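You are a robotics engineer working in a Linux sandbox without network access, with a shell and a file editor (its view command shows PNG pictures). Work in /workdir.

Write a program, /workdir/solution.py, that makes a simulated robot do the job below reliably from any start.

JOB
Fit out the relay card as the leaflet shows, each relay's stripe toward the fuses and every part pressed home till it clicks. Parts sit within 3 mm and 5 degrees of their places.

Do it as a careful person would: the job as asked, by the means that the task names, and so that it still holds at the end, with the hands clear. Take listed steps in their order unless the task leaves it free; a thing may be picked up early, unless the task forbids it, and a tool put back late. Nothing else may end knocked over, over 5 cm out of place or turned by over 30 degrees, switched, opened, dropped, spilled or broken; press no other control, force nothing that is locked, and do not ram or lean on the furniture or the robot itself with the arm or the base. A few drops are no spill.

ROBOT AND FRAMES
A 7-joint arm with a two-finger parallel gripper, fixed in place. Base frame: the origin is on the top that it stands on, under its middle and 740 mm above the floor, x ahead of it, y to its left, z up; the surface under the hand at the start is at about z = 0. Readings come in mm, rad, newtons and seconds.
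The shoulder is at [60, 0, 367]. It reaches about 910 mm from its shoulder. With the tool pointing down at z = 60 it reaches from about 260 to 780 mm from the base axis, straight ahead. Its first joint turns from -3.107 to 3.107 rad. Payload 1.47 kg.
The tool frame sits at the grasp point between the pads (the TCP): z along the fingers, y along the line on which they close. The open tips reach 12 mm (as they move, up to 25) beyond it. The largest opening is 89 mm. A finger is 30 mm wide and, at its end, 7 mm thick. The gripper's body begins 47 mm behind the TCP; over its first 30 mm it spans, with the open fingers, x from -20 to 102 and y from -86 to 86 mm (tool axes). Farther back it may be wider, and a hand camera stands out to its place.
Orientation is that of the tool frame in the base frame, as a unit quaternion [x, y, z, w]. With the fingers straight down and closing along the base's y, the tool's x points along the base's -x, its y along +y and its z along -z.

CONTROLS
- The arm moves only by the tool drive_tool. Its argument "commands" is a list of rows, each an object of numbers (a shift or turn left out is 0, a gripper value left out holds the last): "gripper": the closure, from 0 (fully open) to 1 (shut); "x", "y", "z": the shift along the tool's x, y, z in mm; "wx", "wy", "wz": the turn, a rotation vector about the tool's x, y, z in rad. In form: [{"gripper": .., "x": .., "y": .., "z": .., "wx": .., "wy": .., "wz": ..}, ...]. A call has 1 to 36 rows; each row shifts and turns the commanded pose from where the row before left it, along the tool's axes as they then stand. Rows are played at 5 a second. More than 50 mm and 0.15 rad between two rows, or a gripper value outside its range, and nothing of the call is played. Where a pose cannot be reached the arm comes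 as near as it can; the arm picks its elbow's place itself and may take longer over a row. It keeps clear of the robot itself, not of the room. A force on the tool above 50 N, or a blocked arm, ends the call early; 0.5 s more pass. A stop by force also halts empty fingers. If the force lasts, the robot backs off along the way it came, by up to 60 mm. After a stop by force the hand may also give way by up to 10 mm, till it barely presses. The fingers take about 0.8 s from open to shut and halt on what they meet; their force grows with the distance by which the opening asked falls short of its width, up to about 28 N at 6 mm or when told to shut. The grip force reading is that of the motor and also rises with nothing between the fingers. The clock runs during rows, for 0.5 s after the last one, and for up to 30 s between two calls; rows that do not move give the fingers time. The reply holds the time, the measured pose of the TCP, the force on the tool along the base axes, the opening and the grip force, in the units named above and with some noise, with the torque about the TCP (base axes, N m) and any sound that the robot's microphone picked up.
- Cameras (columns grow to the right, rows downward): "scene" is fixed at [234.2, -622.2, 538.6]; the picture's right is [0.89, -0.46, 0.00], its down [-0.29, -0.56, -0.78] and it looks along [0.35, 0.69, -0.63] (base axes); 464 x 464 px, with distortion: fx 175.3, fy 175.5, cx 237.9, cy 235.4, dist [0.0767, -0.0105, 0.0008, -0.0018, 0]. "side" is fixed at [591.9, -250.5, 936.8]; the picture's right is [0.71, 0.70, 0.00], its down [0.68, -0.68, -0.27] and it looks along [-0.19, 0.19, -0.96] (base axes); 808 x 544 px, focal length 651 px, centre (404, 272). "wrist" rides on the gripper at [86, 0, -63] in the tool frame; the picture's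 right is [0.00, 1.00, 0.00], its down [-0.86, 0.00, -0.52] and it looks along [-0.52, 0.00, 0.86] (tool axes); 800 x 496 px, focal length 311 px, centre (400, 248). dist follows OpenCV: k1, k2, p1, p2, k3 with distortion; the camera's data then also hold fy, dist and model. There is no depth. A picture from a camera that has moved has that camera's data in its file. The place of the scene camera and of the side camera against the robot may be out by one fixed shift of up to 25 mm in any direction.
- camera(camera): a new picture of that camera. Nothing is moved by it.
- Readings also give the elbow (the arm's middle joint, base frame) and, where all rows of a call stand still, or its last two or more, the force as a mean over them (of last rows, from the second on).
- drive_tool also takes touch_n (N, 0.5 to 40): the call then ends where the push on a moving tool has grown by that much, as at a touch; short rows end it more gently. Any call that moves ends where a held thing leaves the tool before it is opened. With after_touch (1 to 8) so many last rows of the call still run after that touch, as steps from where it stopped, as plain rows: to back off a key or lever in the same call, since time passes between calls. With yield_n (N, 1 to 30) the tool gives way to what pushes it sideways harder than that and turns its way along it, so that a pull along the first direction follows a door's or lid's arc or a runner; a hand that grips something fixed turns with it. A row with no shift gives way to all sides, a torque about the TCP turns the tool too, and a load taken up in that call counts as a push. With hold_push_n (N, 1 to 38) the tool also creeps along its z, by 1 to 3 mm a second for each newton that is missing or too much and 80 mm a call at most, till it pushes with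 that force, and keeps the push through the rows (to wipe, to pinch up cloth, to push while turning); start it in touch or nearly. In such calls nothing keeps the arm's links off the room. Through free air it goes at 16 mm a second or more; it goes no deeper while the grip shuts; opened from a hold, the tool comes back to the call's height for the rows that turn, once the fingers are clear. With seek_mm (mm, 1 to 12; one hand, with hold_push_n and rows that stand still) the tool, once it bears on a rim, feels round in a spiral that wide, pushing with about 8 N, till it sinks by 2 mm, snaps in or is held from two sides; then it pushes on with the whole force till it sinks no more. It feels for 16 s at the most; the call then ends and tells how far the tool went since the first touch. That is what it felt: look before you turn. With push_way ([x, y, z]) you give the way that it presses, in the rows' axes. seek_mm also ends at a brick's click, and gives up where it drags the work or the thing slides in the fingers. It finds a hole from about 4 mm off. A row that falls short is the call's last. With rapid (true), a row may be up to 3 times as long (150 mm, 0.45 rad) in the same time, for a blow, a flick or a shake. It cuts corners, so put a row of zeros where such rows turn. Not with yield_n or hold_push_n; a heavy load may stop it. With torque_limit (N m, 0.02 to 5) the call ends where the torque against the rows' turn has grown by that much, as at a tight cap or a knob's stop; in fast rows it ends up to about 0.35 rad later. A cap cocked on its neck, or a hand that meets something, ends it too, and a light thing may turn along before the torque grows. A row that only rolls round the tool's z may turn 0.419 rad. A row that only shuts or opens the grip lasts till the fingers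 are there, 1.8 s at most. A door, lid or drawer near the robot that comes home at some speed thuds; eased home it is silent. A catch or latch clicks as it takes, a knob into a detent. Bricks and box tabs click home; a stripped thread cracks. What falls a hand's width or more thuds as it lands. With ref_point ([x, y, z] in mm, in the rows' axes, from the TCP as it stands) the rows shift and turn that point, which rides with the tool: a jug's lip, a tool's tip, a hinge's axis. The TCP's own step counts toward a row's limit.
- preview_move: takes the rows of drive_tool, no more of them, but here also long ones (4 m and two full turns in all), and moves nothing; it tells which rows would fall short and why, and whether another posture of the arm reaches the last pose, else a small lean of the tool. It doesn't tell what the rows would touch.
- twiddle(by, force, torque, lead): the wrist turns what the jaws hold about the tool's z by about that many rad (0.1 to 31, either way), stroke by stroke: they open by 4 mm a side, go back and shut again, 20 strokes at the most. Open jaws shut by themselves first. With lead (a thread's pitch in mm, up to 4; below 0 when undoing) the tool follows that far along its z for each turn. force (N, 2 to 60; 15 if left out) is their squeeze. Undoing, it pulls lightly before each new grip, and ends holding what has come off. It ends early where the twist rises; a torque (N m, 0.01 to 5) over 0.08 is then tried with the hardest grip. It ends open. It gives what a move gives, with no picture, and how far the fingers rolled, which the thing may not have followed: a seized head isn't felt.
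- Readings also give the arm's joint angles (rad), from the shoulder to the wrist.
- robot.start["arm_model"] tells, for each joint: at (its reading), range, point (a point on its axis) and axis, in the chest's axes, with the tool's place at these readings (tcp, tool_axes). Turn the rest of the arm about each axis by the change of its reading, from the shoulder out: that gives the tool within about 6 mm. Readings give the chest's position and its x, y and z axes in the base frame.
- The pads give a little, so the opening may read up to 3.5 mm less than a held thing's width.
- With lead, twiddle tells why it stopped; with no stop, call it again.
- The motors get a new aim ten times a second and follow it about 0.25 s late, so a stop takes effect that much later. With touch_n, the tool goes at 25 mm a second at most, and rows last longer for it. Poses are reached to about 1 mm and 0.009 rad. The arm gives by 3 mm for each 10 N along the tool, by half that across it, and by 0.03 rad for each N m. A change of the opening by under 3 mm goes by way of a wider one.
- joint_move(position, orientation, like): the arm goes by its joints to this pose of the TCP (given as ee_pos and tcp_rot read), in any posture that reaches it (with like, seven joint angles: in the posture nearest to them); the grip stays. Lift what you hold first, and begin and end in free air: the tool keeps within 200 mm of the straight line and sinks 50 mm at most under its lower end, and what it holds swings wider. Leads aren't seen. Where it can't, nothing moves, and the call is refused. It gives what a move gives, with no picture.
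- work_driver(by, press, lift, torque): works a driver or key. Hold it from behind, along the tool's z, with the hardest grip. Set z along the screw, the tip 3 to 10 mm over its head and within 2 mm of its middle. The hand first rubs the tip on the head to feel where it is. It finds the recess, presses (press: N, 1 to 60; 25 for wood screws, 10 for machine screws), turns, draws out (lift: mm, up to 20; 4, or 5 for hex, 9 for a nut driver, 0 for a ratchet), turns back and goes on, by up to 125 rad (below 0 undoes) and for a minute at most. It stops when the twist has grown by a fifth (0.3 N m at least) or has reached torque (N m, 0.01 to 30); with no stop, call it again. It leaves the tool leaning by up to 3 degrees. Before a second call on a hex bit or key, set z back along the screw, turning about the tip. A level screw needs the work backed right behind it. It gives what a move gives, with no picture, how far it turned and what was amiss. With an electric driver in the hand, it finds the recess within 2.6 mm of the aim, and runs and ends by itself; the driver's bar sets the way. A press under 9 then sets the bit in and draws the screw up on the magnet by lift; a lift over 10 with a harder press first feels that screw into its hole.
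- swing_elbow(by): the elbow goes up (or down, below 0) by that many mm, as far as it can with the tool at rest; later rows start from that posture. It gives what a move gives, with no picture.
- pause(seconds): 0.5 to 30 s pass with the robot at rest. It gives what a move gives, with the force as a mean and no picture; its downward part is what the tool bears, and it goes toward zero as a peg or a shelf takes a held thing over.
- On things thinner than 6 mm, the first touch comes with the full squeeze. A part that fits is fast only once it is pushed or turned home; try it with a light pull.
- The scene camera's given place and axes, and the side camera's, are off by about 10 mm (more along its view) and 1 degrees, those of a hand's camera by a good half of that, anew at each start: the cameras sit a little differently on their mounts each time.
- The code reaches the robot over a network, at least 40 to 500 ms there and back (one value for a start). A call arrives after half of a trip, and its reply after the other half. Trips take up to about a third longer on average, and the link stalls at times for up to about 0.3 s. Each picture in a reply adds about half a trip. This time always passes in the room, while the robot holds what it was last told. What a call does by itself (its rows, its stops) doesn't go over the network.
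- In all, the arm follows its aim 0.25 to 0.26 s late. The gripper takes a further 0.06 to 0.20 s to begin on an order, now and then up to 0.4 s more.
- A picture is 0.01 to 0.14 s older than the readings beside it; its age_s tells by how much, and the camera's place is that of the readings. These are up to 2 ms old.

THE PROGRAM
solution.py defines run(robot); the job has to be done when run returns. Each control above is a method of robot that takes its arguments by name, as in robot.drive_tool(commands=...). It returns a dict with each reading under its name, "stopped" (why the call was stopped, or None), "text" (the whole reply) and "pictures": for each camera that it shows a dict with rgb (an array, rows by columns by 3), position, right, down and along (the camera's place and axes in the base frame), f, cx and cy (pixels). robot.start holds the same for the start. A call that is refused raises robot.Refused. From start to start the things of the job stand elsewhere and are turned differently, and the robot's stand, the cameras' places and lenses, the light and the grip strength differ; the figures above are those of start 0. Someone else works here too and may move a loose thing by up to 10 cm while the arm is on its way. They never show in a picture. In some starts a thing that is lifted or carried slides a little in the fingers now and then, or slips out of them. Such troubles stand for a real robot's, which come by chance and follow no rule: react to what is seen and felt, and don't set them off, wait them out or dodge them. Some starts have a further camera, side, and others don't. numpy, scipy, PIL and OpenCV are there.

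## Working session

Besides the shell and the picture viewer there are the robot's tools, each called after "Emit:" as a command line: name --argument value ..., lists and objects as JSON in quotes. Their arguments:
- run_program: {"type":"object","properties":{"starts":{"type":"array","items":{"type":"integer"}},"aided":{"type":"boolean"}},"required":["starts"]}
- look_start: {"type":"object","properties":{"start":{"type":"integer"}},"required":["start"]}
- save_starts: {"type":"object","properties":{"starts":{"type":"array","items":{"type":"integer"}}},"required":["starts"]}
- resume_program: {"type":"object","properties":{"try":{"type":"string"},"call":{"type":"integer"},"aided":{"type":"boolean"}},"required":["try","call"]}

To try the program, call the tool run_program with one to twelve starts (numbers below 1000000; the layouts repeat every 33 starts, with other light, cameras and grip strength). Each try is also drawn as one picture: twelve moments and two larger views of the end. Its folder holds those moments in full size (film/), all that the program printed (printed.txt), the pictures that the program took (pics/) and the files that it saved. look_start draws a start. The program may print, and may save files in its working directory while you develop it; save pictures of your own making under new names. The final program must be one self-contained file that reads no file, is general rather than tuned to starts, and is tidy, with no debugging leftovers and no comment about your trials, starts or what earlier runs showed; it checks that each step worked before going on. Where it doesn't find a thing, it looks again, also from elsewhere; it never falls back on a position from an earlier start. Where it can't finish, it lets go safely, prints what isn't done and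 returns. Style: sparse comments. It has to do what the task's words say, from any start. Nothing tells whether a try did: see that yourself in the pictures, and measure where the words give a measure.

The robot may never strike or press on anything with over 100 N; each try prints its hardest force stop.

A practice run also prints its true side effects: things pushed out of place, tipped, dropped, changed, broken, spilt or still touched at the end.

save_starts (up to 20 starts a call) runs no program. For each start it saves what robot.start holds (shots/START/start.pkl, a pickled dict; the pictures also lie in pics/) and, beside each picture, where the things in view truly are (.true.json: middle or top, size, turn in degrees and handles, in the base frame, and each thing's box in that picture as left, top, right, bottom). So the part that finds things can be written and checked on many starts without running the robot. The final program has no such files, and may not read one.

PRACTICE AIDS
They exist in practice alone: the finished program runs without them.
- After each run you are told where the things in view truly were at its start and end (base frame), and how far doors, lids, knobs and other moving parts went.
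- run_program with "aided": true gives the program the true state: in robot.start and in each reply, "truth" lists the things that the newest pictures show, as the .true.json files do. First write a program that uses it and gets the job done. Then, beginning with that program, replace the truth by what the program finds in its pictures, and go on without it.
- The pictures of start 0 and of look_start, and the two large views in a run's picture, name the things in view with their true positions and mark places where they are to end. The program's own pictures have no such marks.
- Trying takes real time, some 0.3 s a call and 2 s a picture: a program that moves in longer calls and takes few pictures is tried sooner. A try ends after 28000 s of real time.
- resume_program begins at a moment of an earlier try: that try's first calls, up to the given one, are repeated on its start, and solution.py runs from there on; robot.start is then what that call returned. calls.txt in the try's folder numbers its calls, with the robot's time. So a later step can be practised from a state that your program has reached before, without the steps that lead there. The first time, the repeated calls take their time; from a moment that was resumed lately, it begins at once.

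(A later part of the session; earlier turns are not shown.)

View /workdir/start0/pics/000_side.png

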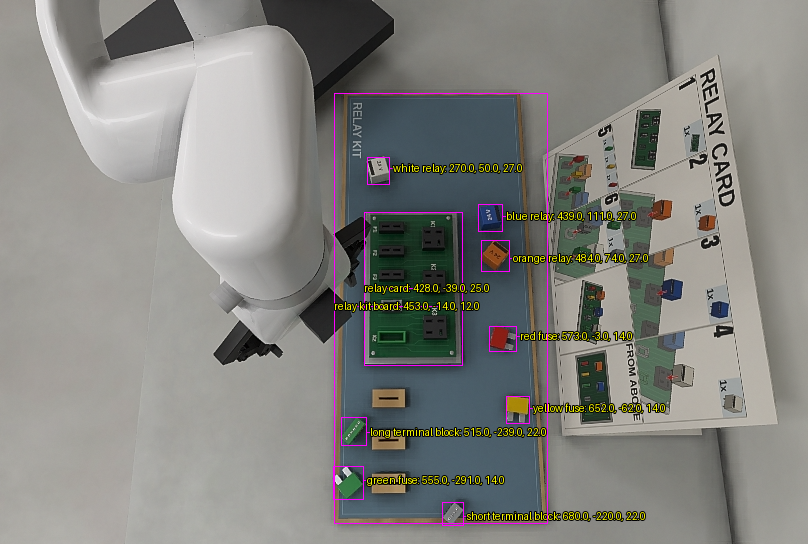

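View /workdir/dev/m_side_0.jpg

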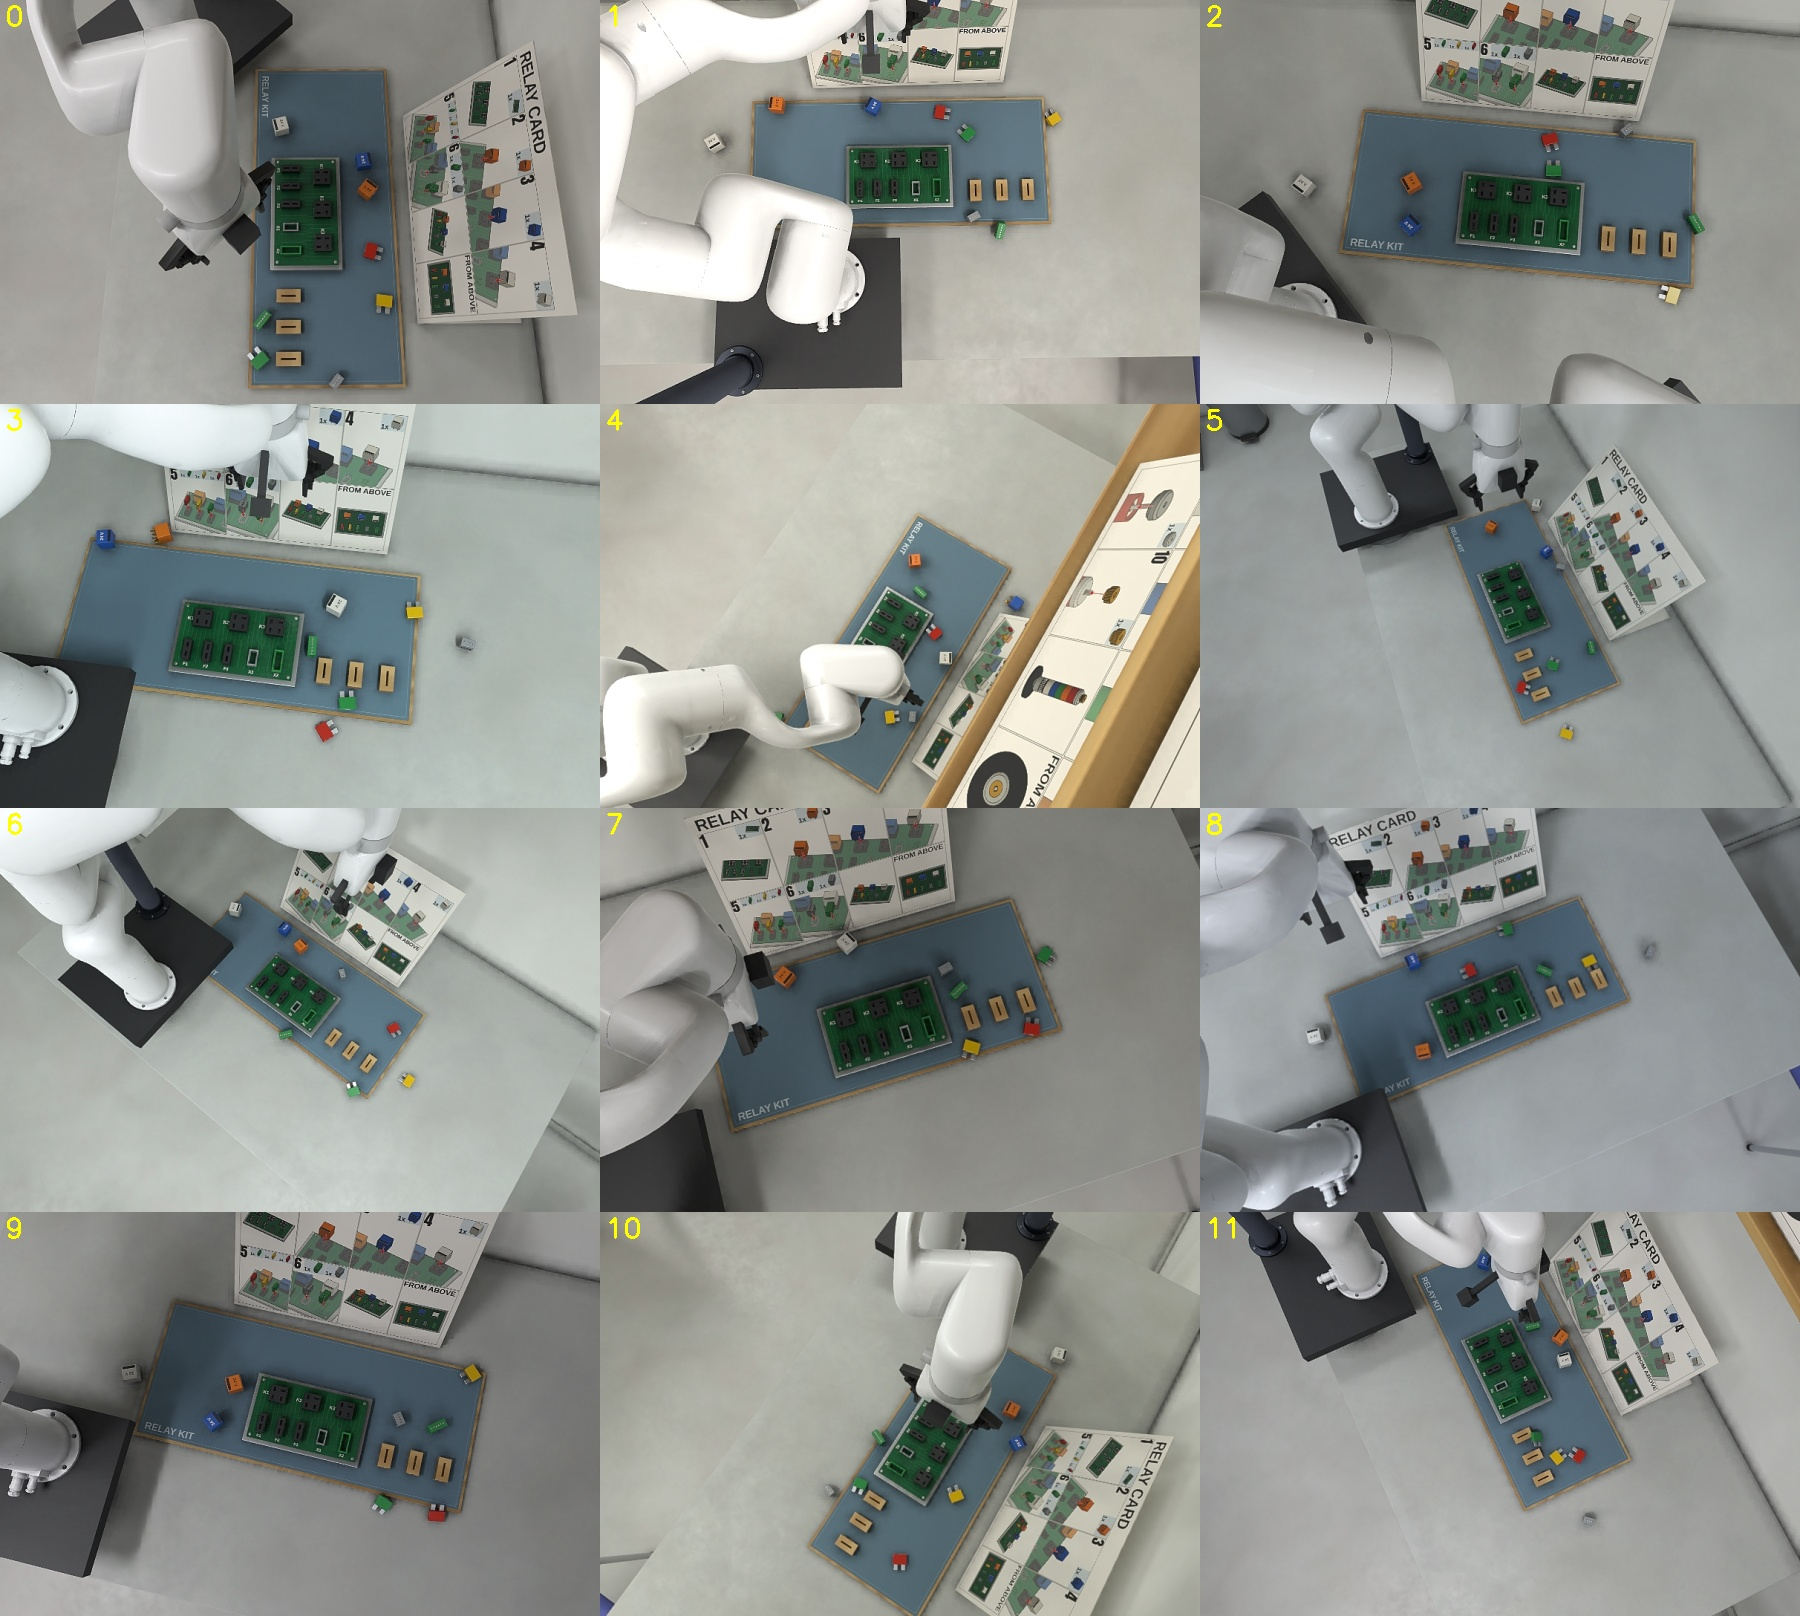

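```bash
cd /workdir; python -c "
import pickle,numpy as np,cv2,json
np.set_printoptions(precision=3,suppress=True,linewidth=200)
s=pickle.load(open('shots/0/start.pkl','rb'))
print(s.keys())
for k,v in s['arm_model'].items(): print(k,np.array(v))
print({k:(v if k!='rgb' else v.shape) for k,v in s['pictures']['scene'].items()})
ims=[]
for n in (4,30,21,27):
    L=pickle.load(open(f'runs/010_start{n}/log.pkl','rb'))
    ims.append(np.hstack([l['r']['pictures']['wrist']['rgb'][...,::-1] for l in L]+[np.zeros((496,800,3),np.uint8)]*(2-len(L))))
cv2.imwrite('dev/a.jpg',np.vstack(ims))
for n in range(33):
    s=pickle.load(open(f'shots/{n}/start.pkl','rb'))
    t={}
    for c in ('scene','side','wrist'):
        try: t.update({x['name']:x for x in json.load(open(f'shots/{n}/pics/000_{c}.true.json'))['things']})
        except Exception: pass
    c=t['relay card'];a=np.radians(c['yaw']);R=np.array([[np.cos(a),-np.sin(a)],[np.sin(a),np.cos(a)]])
    f=lambda p:((np.array(p[:2])-c['centre'][:2])@R).round()
    print(n,c['yaw'],'base',f([60,0]),'hand',f(s['ee_pos']),s['ee_pos'][2],'leaf',f(t['relay card leaflet']['centre']),t['relay card leaflet']['yaw']-c['yaw'],s['chest position'],[k for k in t if 'relay' not in k and 'fuse' not in k and 'block' not in k])
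"
```

```text
dict_keys(['stopped', 'text', 'time_s', 'ee_pos', 'tcp_rot', 'contact_force', 'wrist_torque', 'finger_gap', 'grasp_force', 'joint angles', 'elbow', 'chest position', 'chest axes', 'pictures', 'arm_model'])
at [-0.715 -0.192  0.231  2.281  0.05   1.048  2.628]
range [[-3.054  3.054]
 [-2.025  2.059]
 [-3.054  3.054]
 [-0.052  3.159]
 [-3.054  3.054]
 [-1.658  3.107]
 [-3.054  3.054]]
point [[  60.     0.     0. ]
 [  60.     0.     0. ]
 [  17.8   36.6  287.7]
 [  63.6   12.8  297.4]
 [ 357.6 -148.6  193.4]
 [ 357.6 -148.6  193.4]
 [ 423.8 -185.9   96.4]]
axis [[ 0.     0.     1.   ]
 [ 0.655  0.755  0.   ]
 [-0.144  0.125  0.982]
 [ 0.469  0.882 -0.043]
 [ 0.755 -0.425 -0.499]
 [ 0.491  0.871  0.   ]
 [ 0.     0.    -1.   ]]
slides [False False False False False False False]
tcp [ 423.8 -185.9  -53.4]
tool_axes [[-1. -0.  0.]
 [-0.  1.  0.]
 [ 0.  0. -1.]]
{'position': array([ 234.2, -622.2,  538.6]), 'right': array([ 0.89 , -0.456,  0.   ]), 'down': array([-0.286, -0.559, -0.778]), 'along': array([ 0.355,  0.693, -0.628]), 'f': 175.3, 'cx': 237.9, 'cy': 235.4, 'fy': 175.5, 'dist': array([ 0.077, -0.011,  0.001, -0.002,  0.   ]), 'model': 'radial', 'age_s': 0.111, 'rgb': (464, 464, 3)}Traceback (most recent call last):
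  File "<string>", line 21, in <module>
    print(n,c['yaw'],'base',f([60,0]),'hand',f(s['ee_pos']),s['ee_pos'][2],'leaf',f(t['relay card leaflet']['centre']),t['relay card leaflet']['yaw']-c['yaw'],s['chest position'],[k for k in t if 'relay' not in k and 'fuse' not in k and 'block' not in k])
                                                                                    ~^^^^^^^^^^^^^^^^^^^^^^
KeyError: 'relay card leaflet'
```

View /workdir/dev/a.jpg

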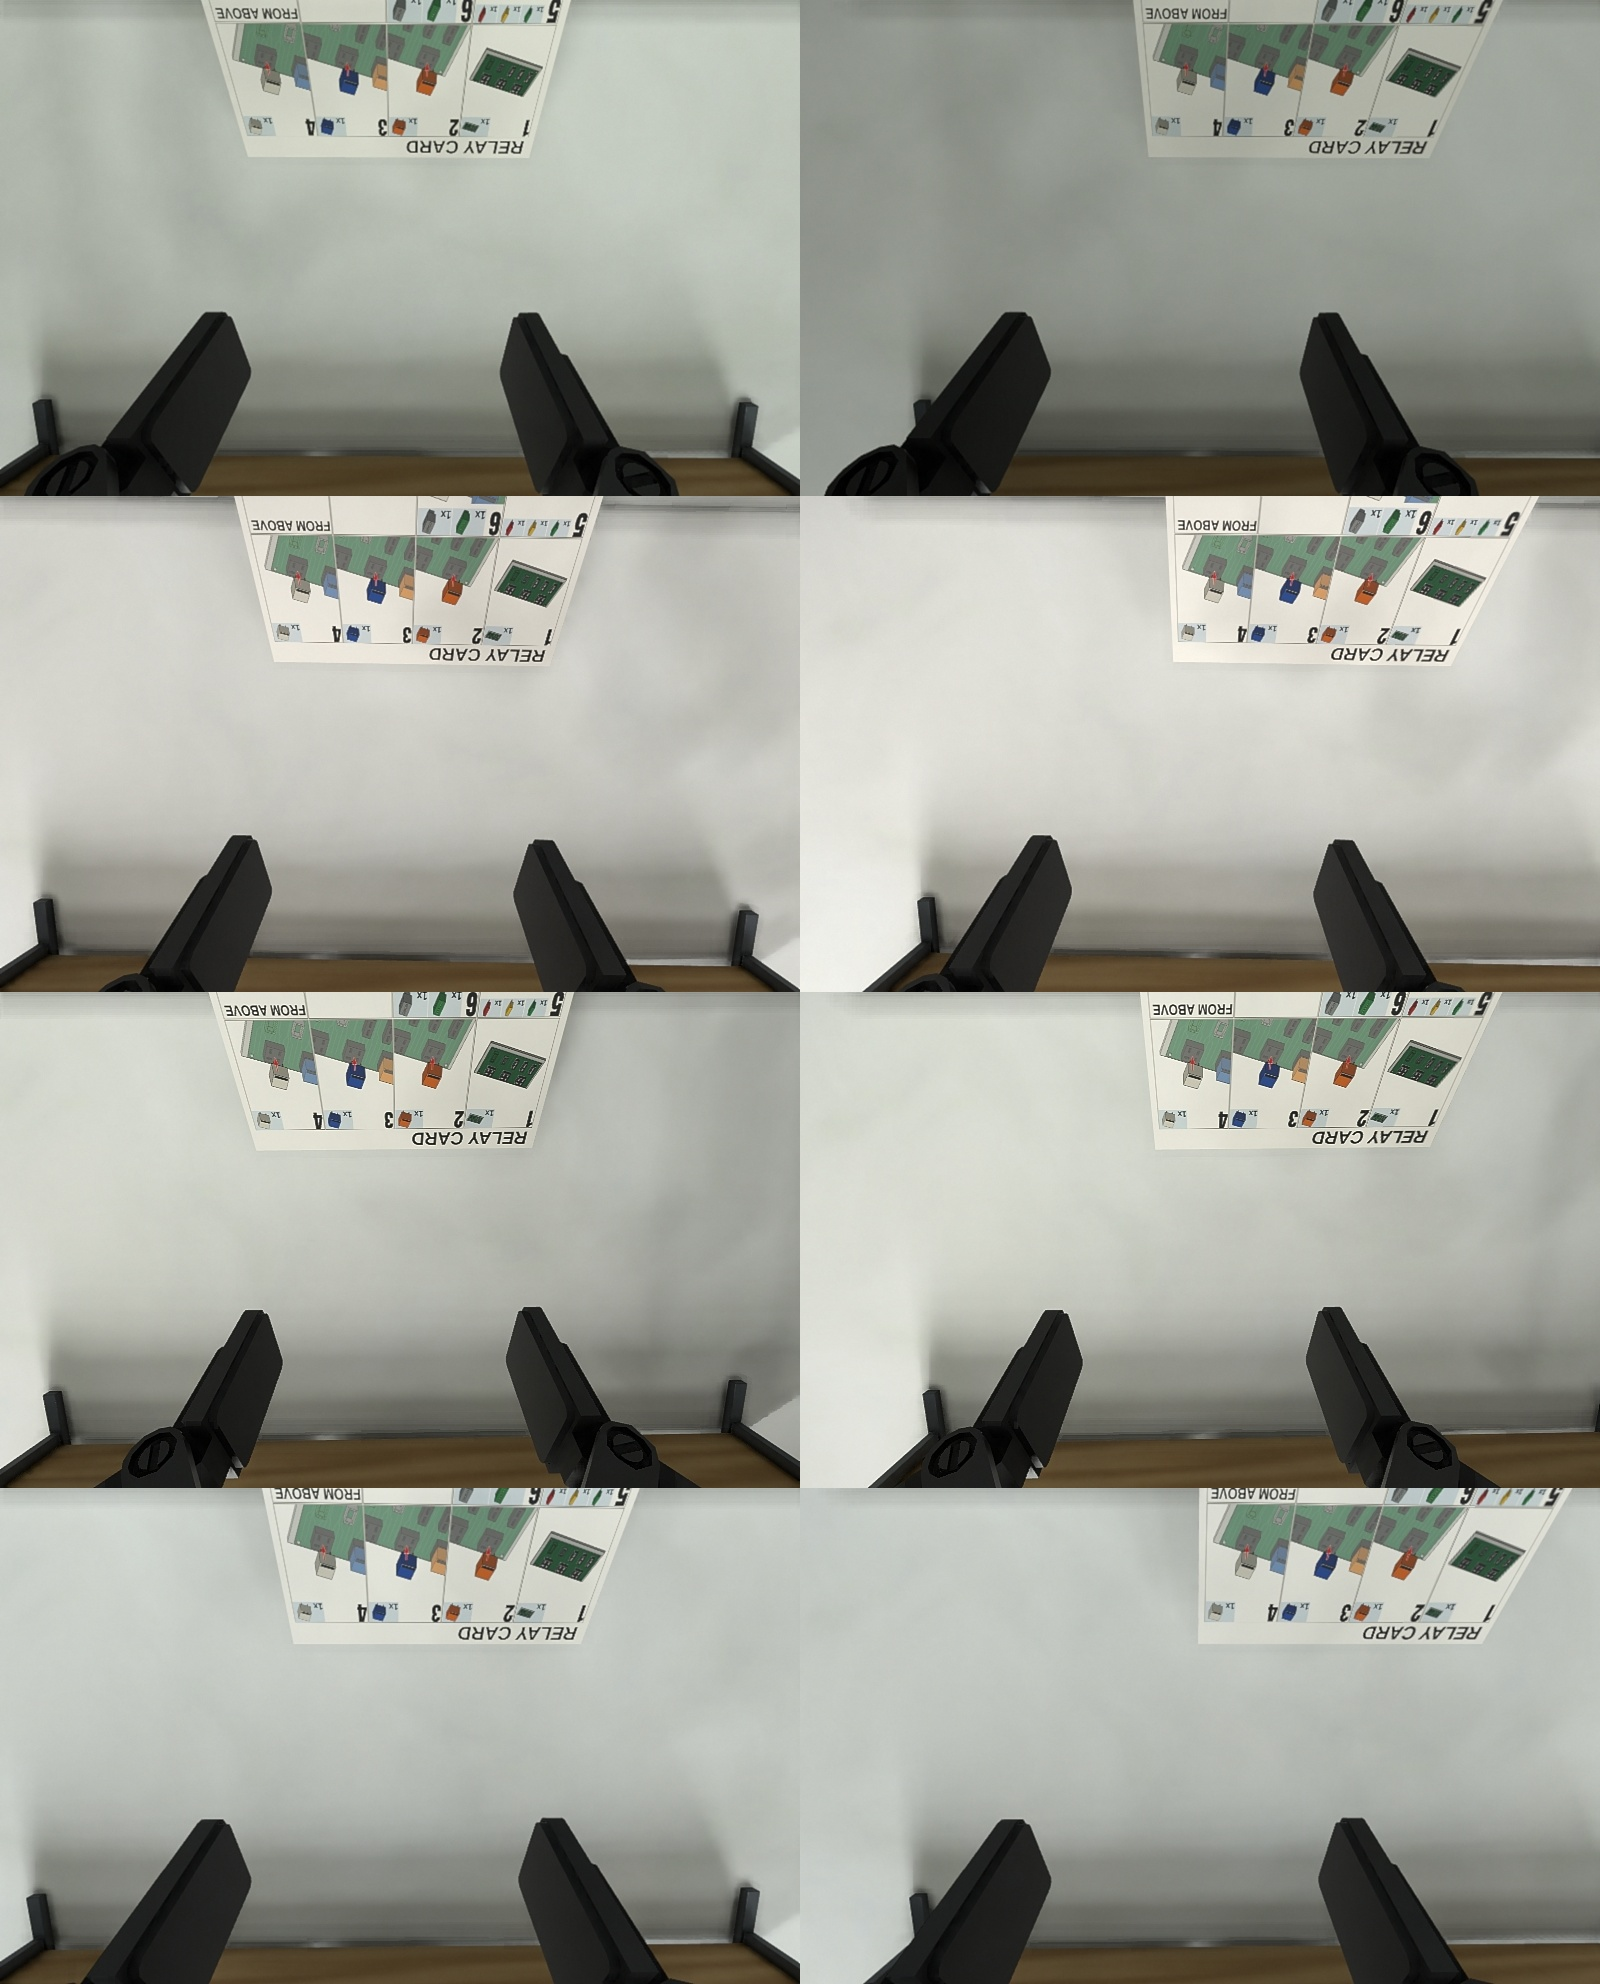

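```bash
cd /workdir; mkdir -p dev/src; cat > dev/truth.py <<'E'
import json,pickle,numpy as np
def truth(n):
    t={}
    for c in ('scene','side','wrist'):
        try: t.update({x['name']:x for x in json.load(open(f'/workdir/shots/{n}/pics/000_{c}.true.json'))['things']})
        except Exception: pass
    return t
def start(n): return pickle.load(open(f'/workdir/shots/{n}/start.pkl','rb'))
E
cd dev; python -c "
from truth import *
for n in range(33):
    s=start(n);t=truth(n)
    c=t['relay card'];a=np.radians(c['yaw']);R=np.array([[np.cos(a),-np.sin(a)],[np.sin(a),np.cos(a)]])
    f=lambda p:((np.array(p[:2])-c['centre'][:2])@R).round()
    l=t.get('relay card leaflet')
    print(n,c['yaw'],'base',f([60,0]),'hand',f(s['ee_pos']),s['ee_pos'][2],'leaf',l and (f(l['centre']),l['yaw']-c['yaw']),s['chest position'],[k for k in t if 'relay' not in k and 'fuse' not in k and 'block' not in k],np.array(s['joint angles']).round(1))
"; cat ../runs/010_start4/calls.txt | head -20
```

```text
0 -45.0 base [-288. -233.] hand [ 101. -107.] 313.5 leaf None [-0.2, -0.0, 367.0] [] [-0.7 -0.2  0.2  2.3  0.1  1.   2.6]
1 -90.0 base [-130. -215.] hand [-37. 179.] 302.4 leaf (array([ 21., 303.]), 1.0) [0.1, 0.1, 367.0] [] [-1.8 -0.9  1.2  2.2  0.9  1.4  2.2]
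2 -45.0 base [-337. -233.] hand [ 132. -294.] 327.2 leaf None [0.2, -0.0, 367.0] [] [-0.9  0.   0.   2.   0.   1.1  2.2]
3 -90.0 base [-280. -165.] hand [ 50. 191.] 253.1 leaf (array([ 43., 305.]), 0.0) [0.0, 0.1, 367.0] [] [-0.6  0.1 -0.2  2.1  0.   0.9  2.4]
4 -180.0 base [ 410. -275.] hand [102.  59.] 282.3 leaf (array([  8., 301.]), 360.0) [-0.1, -0.0, 367.0] [] [-0.8  0.  -0.   2.2  0.   1.   2.3]
5 0.0 base [-370. -275.] hand [-131.   11.] 305.2 leaf (array([ -4., 300.]), 0.0) [-0.1, 0.1, 366.8] [] [ 0.7 -0.3  0.1  2.4  0.   1.  -2.3]
6 0.0 base [-270. -225.] hand [ 42. 156.] 327.8 leaf (array([  8., 292.]), 0.0) [0.1, 0.1, 367.1] [] [ 0.8  0.1  0.1  2.  -0.   1.1 -2.2]
7 0.0 base [-420. -275.] hand [-176.   28.] 306.2 leaf (array([  0., 300.]), 0.0) [-0.0, -0.0, 367.0] [] [ 0.8 -0.2  0.1  2.4  0.   1.  -2.3]
8 -90.0 base [-380. -165.] hand [-175.  190.] 322.2 leaf (array([ 39., 304.]), -1.0) [-0.1, 0.1, 367.1] [] [-0.7 -0.2  0.1  2.3  0.   1.1  2.6]
1 1.0 s drive_tool
2 5.6 s joint_move
3 6.6 s pause
4 6.7 s camera
5 8.4 s joint_move
6 9.4 s pause
7 9.5 s cameraTraceback (most recent call last):
  File "<string>", line 5, in <module>
    c=t['relay card'];a=np.radians(c['yaw']);R=np.array([[np.cos(a),-np.sin(a)],[np.sin(a),np.cos(a)]])
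      ~^^^^^^^^^^^^^^
KeyError: 'relay card'
```

```bash
cd /workdir/dev; cat > src/a_geom.py <<'E'
"""Fits out the relay card: finds each part with the hand camera, picks it up and presses it home."""
import itertools

import cv2
import numpy as np
from scipy.spatial.transform import Rotation as Rot

X, Y, Z = EYE = np.eye(3)
CORNERS = np.array(list(itertools.product((-1, 1), repeat=3)))


class Trouble(Exception):
    """A step did not work out."""


# ---------------------------------------------------------------- geometry (mm, rad; poses are 4 x 4)

def unit(v):
    return v / (norm(v)[..., None] + 1e-12)


def norm(v):
    return np.sqrt((np.asarray(v) ** 2).sum(-1))


def frame(R=EYE, p=(0, 0, 0)):
    R, p = np.asarray(R, float), np.asarray(p, float)
    T = np.zeros(np.broadcast_shapes(R.shape[:-2], p.shape[:-1]) + (4, 4))
    T[..., :3, :3], T[..., :3, 3], T[..., 3, 3] = R, p, 1
    return T


def rot(v):
    v = np.array(v, float)
    return Rot.from_rotvec(v.reshape(-1, 3)).as_matrix().reshape(v.shape + (3,))


def rotvec(T):
    return Rot.from_matrix(T[..., :3, :3].reshape(-1, 3, 3)).as_rotvec().reshape(T.shape[:-2] + (3,))


def flat(x, y, z, yaw):
    x, y, z, yaw = np.broadcast_arrays(x, y, z, yaw)
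    return frame(rot(yaw[..., None] * Z), np.stack([x, y, z], -1))


def inv(T):
    R = T[..., :3, :3].swapaxes(-1, -2)
    return frame(R, -(R @ T[..., :3, 3:])[..., 0])


def carry(T, P):
    """Points [n, 3] through one pose or many."""
    return P @ T[..., :3, :3].swapaxes(-1, -2) + T[..., None, :3, 3]


def at(T, p):
    return T[..., :3, :3] @ np.asarray(p, float) + T[..., :3, 3]


def shifted(T, d):
    return frame(T[..., :3, :3], T[..., :3, 3] + d)


def nudged(T, step):
    """T shifted by step[:3] and turned about its origin by step[3:], along the outer axes."""
    return frame(rot(step[..., 3:]) @ T[..., :3, :3], T[..., :3, 3] + step[..., :3])


def grid(*axes):
    return np.stack(np.meshgrid(*axes, indexing='ij'), -1).reshape(-1, len(axes))


def box(x, y, z):
    """A box as (middle, half size); a single number stands for the range -n..n."""
    lo, hi = np.array([(-v, v) if np.isscalar(v) else sorted(v) for v in (x, y, z)], float).T
    return np.array([(lo + hi) / 2, (hi - lo) / 2])


def block(x, y, wide, long, z):
    return box((x - wide / 2, x + wide / 2), (y - long / 2, y + long / 2), z)


def corners(boxes):
    return np.concatenate([c + CORNERS * h for c, h in boxes])


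def distance(P, solids):
    """Signed distance from points to the nearest of the solids, a list of (pose, boxes)."""
    best = np.full(P.shape[:-1], 1e4)
    for T, boxes in solids:
        Q = (P - T[:3, 3]) @ T[:3, :3]
        for c, h in boxes:
            d = np.abs(Q - c) - h
            best = np.minimum(best, norm(np.maximum(d, 0)) + np.minimum(d.max(-1), 0))
    return best


def separation(R, t, a, b):
    """Widest separating gap between a box of half size a and boxes of half size b posed by R, t."""
    A = np.abs(R)
    gap = np.maximum((np.abs(t) - a - A @ b).max(1), (np.abs((t[:, None] @ R)[:, 0]) - b - a @ A).max(1))
    n, m = [1, 2, 0], [2, 0, 1]
    across = np.abs(t[:, m, None] * R[:, n] - t[:, n, None] * R[:, m])
    across -= a[n, None] * A[:, m] + a[m, None] * A[:, n] + b[n] * A[:, :, m] + b[m] * A[:, :, n]
    length = np.sqrt(np.maximum(1 - R * R, 1e-9))
    return np.maximum(gap, np.where(length > .05, across / length, -1e4).max((1, 2)))


def clearance(poses, boxes, solids, cap=8.):
    """For each pose, the least gap (up to cap) between the boxes riding on it and the solids."""
    best = np.full(len(poses), cap)
    for T, others in solids:
        local = inv(T) @ poses
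        R, spread = local[:, :3, :3], np.abs(local[:, :3, :3])
        for c, h in boxes:
            middle, extent = at(local, c), spread @ h
            for oc, oh in others:
                i = np.flatnonzero((np.abs(middle - oc) - extent - oh).max(1) < best)
                if len(i):
                    best[i] = np.minimum(best[i], separation(R[i], middle[i] - oc, oh, h))
    return best


def hidden(P, eye, solids):
    """Whether the solids stand between the points and the eye."""
    out = np.zeros(np.broadcast_shapes(P.shape, eye.shape)[:-1], bool)
    for T, boxes in solids:
        start = (P - T[:3, 3]) @ T[:3, :3]
        step = 1 / ((eye - P) @ T[:3, :3] + 1e-9)
        for c, h in boxes:
            mid, half = (c - start) * step, np.abs(step) * (h - .2)
            enter, leave = (mid - half).max(-1), (mid + half).min(-1)
            out |= (enter < leave) & (leave > 0) & (enter < 1)
    return out
E
cat > t_ortho.py <<'E'
import sys;exec(open('src/a_geom.py').read())
from truth import *
def proj(p,P):
    R=np.array([p['right'],p['down'],p['along']]);Q=(P-p['position'])@R.T;z=np.maximum(Q[:,2:],1);u=Q[:,:2]/z
    r=(u*u).sum(1,keepdims=True)
    if 'dist' in p: k=p['dist'];u=u*(1+k[0]*np.minimum(r,4)+k[1]*np.minimum(r,4)**2)
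    return u*p['f']+[p['cx']-.5,p['cy']-.5]
ims=[]
for n in range(33):
    s=start(n);g=grid(np.arange(1000,-600,-5.),np.arange(900,-900,-5.),[12.])
    p=s['pictures']['scene'];u=proj(p,g).reshape(320,360,2).astype(np.float32)
    im=cv2.remap(p['rgb'][...,::-1].copy(),u[...,0],u[...,1],cv2.INTER_LINEAR)
    cv2.putText(im,str(n),(5,20),0,.7,(0,255,255),2);ims.append(im)
ims+=[ims[0]*0]*3
cv2.imwrite('a.jpg',np.vstack([np.hstack(ims[i:i+6]) for i in range(0,36,6)]))
E
OMP_NUM_THREADS=1 python t_ortho.py
```

```text
(no output)
```

View /workdir/dev/a.jpg

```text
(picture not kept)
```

```bash
cd /workdir/dev; cat > src/c_arm.py <<'E'


# ---------------------------------------------------------------- the arm

OPEN = 88.7
SAFE = 105
BASE = [(frame(), [box((-175, 141), (-132, 217), (66, 101)), box((-140, 100), (-95, 180), (0, 70)),
                   block(60, 0, 140, 140, (100, 440)), block(-110, 173, 110, 110, (100, 1200))])]


def reach(gap):
    """How far the finger tips stand beyond the TCP."""
    return np.sqrt(55 ** 2 - (gap / 2 - 8.5) ** 2) - 30


def fingers(gap, shut=None):
    """The fingers' boxes in the tool frame, with the room they sweep as they shut."""
    shut = gap if shut is None else shut
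    tip, back = max(reach(gap), reach(shut)), min(reach(gap), reach(shut))
    steps = ((7, back - 7, tip), (13, back - 24, tip - 6.5), (22, back - 42, tip - 23), (34, back - 72, tip - 40))
    return [box(15, (s * gap / 2, s * (gap / 2 + t)), (a, b)) for s in (-1, 1) for t, a, b in steps]


def palm(gap):
    wide = max(52, gap / 2 + 42)
    return [box(21, wide, (-80, -45)), box(39, wide, (-160, -76)), box((20, 108), 27, (-115, -40))]


class Kinematics:
    LINKS = np.array([110, 75, 65, 65, 65, 75, 50, 50, 50])

    def __init__(self, start):
        model = start['arm_model']
        chest = frame(np.array(start['chest axes']).T, start['chest position'])
        self.rest = np.array(model['at'])
        self.low, self.high = np.array(model['range']).T + [[.1], [-.1]]
        self.high[3] -= .15
        self.point = carry(chest, np.array(model['point']))
        self.axis = unit(np.array(model['axis']) @ chest[:3, :3].T)
        self.tool = chest @ frame(Rot.from_matrix(np.array(model['tool_axes']).T).as_matrix(), model['tcp'])

    def forward(self, q):
        """Tool poses, joint points and Jacobians for rows of joint angles."""
        R, t, points, axes = np.tile(EYE, (len(q), 1, 1)), np.zeros((len(q), 3)), [], []
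        for p, a, d in zip(self.point, self.axis, (q - self.rest).T[..., None, None]):
            points.append(R @ p + t)
            axes.append(R @ a)
            K = np.cross(EYE, a)
            R = R @ (EYE + np.sin(d) * K + (1 - np.cos(d)) * (K @ K))
            t = points[-1] - R @ p
        T, points, axes = frame(R, t) @ self.tool, np.stack(points, 1), np.stack(axes, 1)
        J = np.concatenate([np.cross(axes, T[:, None, :3, 3] - points) / 300, axes], 2)
        return T, points, J.swapaxes(1, 2)

    def follow(self, goals, q, rounds=12, relax=0):
        """Joint angles near q that reach the goals, and whether they do so away from singular postures."""
        for i in range(rounds + 1):
            T, _, J = self.forward(q)
            miss = np.hstack([(goals - T)[:, :3, 3] / 300, rotvec(goals @ inv(T))])
            JJ = J @ J.swapaxes(1, 2)
            if i == rounds:
                return q, (norm(miss) < .004) & (np.linalg.eigvalsh(JJ)[:, 0] > .06 ** 2)
            drift = np.zeros_like(q)
            if i < relax:
                drift = .3 * (np.clip(q, self.low + .3, self.high - .3) - q)
                drift[:, 2] -= .25 * q[:, 2]
            rest = miss[..., None] - J @ drift[..., None]
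            step = drift + (J.swapaxes(1, 2) @ np.linalg.solve(JJ + 2e-3 * np.eye(6), rest))[..., 0]
            q = np.clip(q + step / np.maximum(1, 2 * np.abs(step).max(1, keepdims=True)), self.low, self.high)

    def room(self, q, solids):
        """Gap between the arm's links and the solids."""
        T, P, _ = self.forward(q)
        balls = [P[:, 3] + s * (P[:, 5] - P[:, 3]) for s in np.linspace(0, 1, 6)]
        balls += [at(T, -d * Z) for d in (170, 210, 255)]
        gaps = distance(np.stack(balls, 1), solids) - self.LINKS
        return gaps[:, 1:].min(1)

    def solve(self, goals, solids):
        """The most natural posture for each goal and its cost, which is infinite out of reach."""
        wrists = grid([-1.2, 1.2], [.9], [-2.1, 0, 2.1])
        n, goals = len(wrists), np.repeat(goals, len(wrists), 0)
        centre = at(goals, -200 * Z) - self.point[0]
        q = np.zeros((len(goals), 7))
        q[:, 0], q[:, 1], q[:, 3] = np.arctan2(centre[:, 1], centre[:, 0]), .3, 2
        q[:, 4:] = np.tile(wrists, (len(goals) // n, 1))
        q, ok = self.follow(goals, q, 28, 20)
        cramped = np.maximum(0, .35 - np.minimum(q - self.low, self.high - q)).sum(1)
        cost = 1.5 * np.abs(q[:, 2]) + .3 * np.abs(q[:, 4]) + 6 * cramped + 2 * np.maximum(0, 1 - q[:, 3])
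        cost = np.where(ok & (self.room(q, solids) > 5), cost, np.inf).reshape(-1, n)
        return q.reshape(-1, n, 7)[np.arange(len(cost)), cost.argmin(1)], cost.min(1)


class Arm:
    """Moves the tool and keeps track of the commanded pose, on which the rows of drive_tool build."""

    def __init__(self, robot):
        self.robot, self.now = robot, robot.start
        self.kin = Kinematics(robot.start)
        self.aim = self.pose
        self.load = []
        self.clicked = False

    @property
    def pose(self):
        return frame(Rot.from_quat(self.now['tcp_rot']).as_matrix(), self.now['ee_pos'])

    @property
    def q(self):
        return np.array(self.now['joint angles'])

    @property
    def gap(self):
        return self.now['finger_gap']

    @property
    def force(self):
        return np.array(self.now.get('mean force', self.now['contact_force']))

    @property
    def boxes(self):
        return fingers(self.gap) + palm(self.gap) + self.load

    def call(self, name, **args):
        self.now = getattr(self.robot, name)(**args)
        self.clicked |= 'snap' in str(self.now.get('heard'))
        return self.now['stopped']

    def line(self, goal, step=40., gap=None, still=0, **guard):
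        """Goes straight to the goal; returns why it stopped short, if it did."""
        start = self.aim
        shift, turn = (goal - start)[:3, 3], rotvec(inv(start) @ goal)
        n = int(np.ceil(max(norm(shift) / step, norm(turn) / .14, 1)))
        rows = [dict(zip(('x', 'y', 'z', 'wx', 'wy', 'wz'), map(float, np.r_[shift @ R, turn] / n)))
                for R in start[:3, :3] @ rot(np.arange(n)[:, None] / n * turn)]
        if gap is not None:
            rows[0]['gripper'] = float(np.clip(1 - gap / OPEN, 0, 1))
        rows += [{'x': 0.}] * still
        for i in range(0, len(rows), 36):
            stopped = self.call('drive_tool', commands=rows[i:i + 36], **guard)
            if stopped:
                self.aim = self.pose
                if "row's line" in stopped:
                    done = np.clip((self.aim - start)[:3, 3] @ shift / (shift @ shift + 1e-9), 0, 1)
                    self.aim = frame(start[:3, :3] @ rot(done * turn), start[:3, 3] + done * shift)
                return stopped
        self.aim = goal
        return None

    def grip(self, gap):
        return self.line(self.aim, gap=gap, still=4)

    def raised(self, T, height=SAFE):
        return shifted(T, Z * max(0, height - carry(T, corners(self.boxes))[:, 2].min()))

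    def route(self, start, end, solids):
        """Joint waypoints from start to end that keep clear of the solids."""
        def gaps(q):
            return np.minimum(clearance(self.kin.forward(q)[0], self.boxes, solids, 25.), self.kin.room(q, solids))

        need = min(20, gaps(np.array([start, end])).min() - 1.5)
        rng = np.random.default_rng(0)
        middle = (start + end) / 2
        vias = middle + rng.normal(size=(150, 7)) * [.3, .4, .1, .4, .4, .4, .5] * rng.random((150, 1)) * 1.6
        vias = np.clip(np.vstack([middle, vias[np.argsort(norm(vias - middle))]]), self.kin.low, self.kin.high)
        for via in [middle] + list(vias[gaps(vias) > need]):
            if gaps(np.vstack([np.linspace(start, via, 25), np.linspace(via, end, 25)])).min() > need:
                way = []
                for a, b in [(start, end)] if via is middle else [(start, via), (via, end)]:
                    n = int(np.ceil((np.abs(b - a) / [.9, 1, 1, 1.2, 1.8, 1.8, 3]).max() + 1e-6))
                    way += list(np.linspace(a, b, n + 1)[1:])
                return way
        raise Trouble('no free way')

    def travel(self, goal, q, solids):
        """Lifts the hand over the work, swings it across by its joints and lowers it to the goal."""
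        for _ in range(2):
            if self.raised(self.aim, SAFE - 3)[2, 3] > self.aim[2, 3]:
                self.line(self.raised(self.aim), 25)
        top = self.raised(goal)
        q = self.kin.follow(top[None], q[None])[0][0]
        way = self.route(self.q, q, solids + [(frame(), [box(2000, 2000, (-50, 62))])])
        for T, q in zip(list(self.kin.forward(np.array(way))[0][:-1]) + [top], way):
            try:
                stopped = self.call('joint_move', position=T[:3, 3].tolist(), like=q.tolist(),
                                    orientation=Rot.from_matrix(T[:3, :3]).as_quat().tolist())
            except self.robot.Refused:
                raise Trouble('the arm cannot swing there')
            self.aim = self.pose if stopped else T
            if stopped:
                raise Trouble(stopped)
        stopped = self.line(goal, 20, still=2)
        if stopped:
            raise Trouble(stopped)
E
cat > src/d_view0.py <<'E'


class View:
    def __init__(self, picture):
        self.rgb = picture['rgb'].astype(np.float32)
        axes = Rot.from_matrix(np.array([picture['right'], picture['down'], picture['along']]).T).as_matrix()
        self.pose = frame(axes, picture['position'])
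        self.f = np.array([picture['f'], picture.get('fy', picture['f'])])
        self.centre = np.array([picture['cx'], picture['cy']]) - .5
        self.bend = picture.get('dist', (0, 0))[:2]
        self.white = whiteness(self.rgb)

    def project(self, P):
        Q = (P - self.pose[:3, 3]) @ self.pose[:3, :3]
        u = Q[..., :2] / np.maximum(Q[..., 2:], 1e-3)
        r = np.minimum((u * u).sum(-1, keepdims=True), 4)
        return u * (1 + self.bend[0] * r + self.bend[1] * r * r) * self.f + self.centre


def sample(image, uv, how=cv2.INTER_LINEAR):
    """The image at the pixel positions; zero outside it."""
    spots = np.clip(uv, -9, 9999).astype(np.float32).reshape(-1, 2)
    rows = np.resize(spots, (len(spots) // 512 + 1, 512, 2))
    values = cv2.remap(image, rows, None, how).reshape((-1,) + image.shape[2:])
    return values[:len(spots)].reshape(uv.shape[:-1] + image.shape[2:])


def whiteness(rgb):
    """The colour cast, from the brighter and paler pixels."""
    px = rgb[::4, ::4].reshape(-1, 3) + 1
    px = px[(px.min(1) > np.percentile(px.min(1), 55)) & (px.max(1) < 250) | (px.min(1) == px.min(1).max())]
    return np.median(px / px.mean(1, keepdims=True), 0)


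def find_board(views):
    cell, n = 6, 400
    ground = (grid(np.arange(n), np.arange(n), [n / 2 + 2]) - n / 2) * cell
    blue = 0
    for v in views:
        r, g, b = np.log((v.rgb / v.white + 8)).transpose(2, 0, 1)
        score = np.clip(np.minimum((b - r - .17) * 10, (b - g + .02) * 20), -1, 1)
        score = np.where(b - g > .36, -1, score)
        blue = blue + sample(score.astype(np.float32), v.project(ground)).reshape(n, n) / len(views)
    spots = (grid(np.arange(141), np.arange(141), [70]) - 70) * cell
    best = (-1, None)
    for yaw in np.radians(np.arange(0, 360, 3)):
        x, y, _ = (spots @ rot(yaw * Z)).T
        mask = np.where((abs(x) < 312) & (abs(y - 35) < 132), 1., -1. * (abs(x) < 350) * (abs(y - 35) < 170))
        mask[(abs(x) < 113) & (abs(y) < 68)] = -1.5
        fit = cv2.matchTemplate(blue, (mask / np.abs(mask).sum()).reshape(141, 141).astype(np.float32), cv2.TM_CCORR)
        i, j = np.unravel_index(fit.argmax(), fit.shape)
        if fit[i, j] > best[0]:
            best = fit[i, j], flat((i + 70 - n / 2) * cell, (j + 70 - n / 2) * cell, 0, yaw)
    return best
E
cat > t_board.py <<'E'
for f in ('a_geom','c_arm','d_view0'): exec(open(f'src/{f}.py').read())
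from truth import *
import os,time
ns=sorted(int(d) for d in os.listdir('../shots'))
for n in ns:
    s=start(n);t=truth(n);c=t.get('relay card');t0=time.time()
    sc,T=find_board([View(p) for k,p in s['pictures'].items() if k=='scene'])
    yaw=np.degrees(rotvec(T)[2])
    print(n,round(float(sc),2),T[:2,3],round(yaw),c and ((T[:2,3]-c['centre'][:2]).round(),round((yaw-c['yaw']+180)%360-180)),round(time.time()-t0,1))
E
OMP_NUM_THREADS=1 python t_board.py
```

```text
0 0.73 [420. -36.] -45 (array([-8.,  3.]), 0) 0.5
1 0.79 [ 234. -144.] -90 (array([-41., -14.]), 0) 0.5
2 0.76 [462. -84.] -45 (array([ -1., -10.]), 0) 0.5
3 0.83 [ 210. -270.] -90 (array([-15.,  10.]), 0) 0.5
4 0.65 [ 474. -288.] 180 (array([  4., -13.]), 0) 0.5
5 0.8 [414. 270.] 0 (array([-16.,  -5.]), 0) 0.5
6 0.77 [312. 222.] 0 (array([-18.,  -3.]), 0) 0.5
7 0.77 [468. 294.] 0 (array([-12.,  19.]), 0) 0.5
8 0.79 [ 210. -378.] -90 (array([-15.,   2.]), 0) 0.5
9 0.81 [ 216. -408.] -90 None 0.5
10 0.76 [468. 246.] 0 (array([-12.,  21.]), 0) 0.5
11 0.85 [ 294. -336.] -90 (array([19., -6.]), 0) 0.5
12 0.69 [ 474. -132.] -45 (array([ 11., -58.]), 0) 0.5
13 0.82 [ 474. -252.] 180 (array([ 4., 23.]), 0) 0.5
14 0.72 [480. 264.] 0 (array([  0., -11.]), 0) 0.5
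15 0.7 [ 444. -138.] -45 (array([-19.,   7.]), 0) 0.5
16 0.81 [306. 210.] 0 (array([-24., -15.]), 0) 0.5
17 0.69 [498. 336.] 0 None 0.5
18 0.74 [390.  96.] -45 (array([33., 64.]), 0) 0.5
19 0.72 [300. 258.] 0 (array([-30., -17.]), 0) 0.5
20 0.79 [420. -96.] -45 (array([-8., 14.]), 0) 0.6
21 0.74 [498. 150.] 0 (array([ 18., -25.]), 0) 0.6
22 0.78 [390. 216.] 0 (array([10., -9.]), 0) 0.6
23 0.75 [408. 264.] 0 (array([-22., -11.]), 0) 0.6
24 0.75 [390. 270.] 0 None 0.5
25 0.8 [414. -96.] -45 (array([-14.,  14.]), 0) 0.5
26 0.72 [462. 222.] 0 (array([-18.,  -3.]), 0) 0.5
27 0.83 [ 300. -240.] -90 (array([ 25., -10.]), 0) 0.5
28 0.77 [ 246. -348.] -90 (array([-29., -18.]), 0) 0.5
29 0.74 [ 474. -180.] -45 None 0.6
30 0.8 [468. -48.] -45 (array([40., -9.]), 0) 0.6
31 0.76 [396. 234.] 0 (array([16.,  9.]), 0) 0.6
32 0.71 [456. 246.] 0 (array([-24., -29.]), 0) 0.6
33 0.69 [432. -12.] -45 (array([ 4., 27.]), 0) 0.6
34 0.85 [ 276. -120.] -90 (array([ 1., 10.]), 0) 0.6
100 0.82 [ 294. -138.] -90 (array([19., -8.]), 0) 0.6
101 0.75 [ 450. -108.] -45 (array([-13., -34.]), 0) 0.6
777 0.74 [372.  42.] -45 (array([15., 10.]), 0) 0.5
1234 0.69 [ 468. -300.] 180 None 0.5
5000 0.74 [486. 294.] 0 (array([ 6., 19.]), 0) 0.6
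20001 0.82 [ 222. -288.] -90 (array([-3., -8.]), 0) 0.6
54321 0.83 [ 240. -288.] -90 (array([15., -8.]), 0) 0.6
99999 0.71 [ 228. -432.] -90 (array([ 3., -2.]), 0) 0.6
123456 0.82 [ 234. -264.] -90 (array([ 9., 16.]), 0) 0.6
500000 0.76 [480. 276.] 0 (array([0., 1.]), 0) 0.6
700001 0.75 [432. 252.] 0 None 0.6
999999 0.69 [426.  12.] -45 (array([-2., 51.]), 0) 0.7
```

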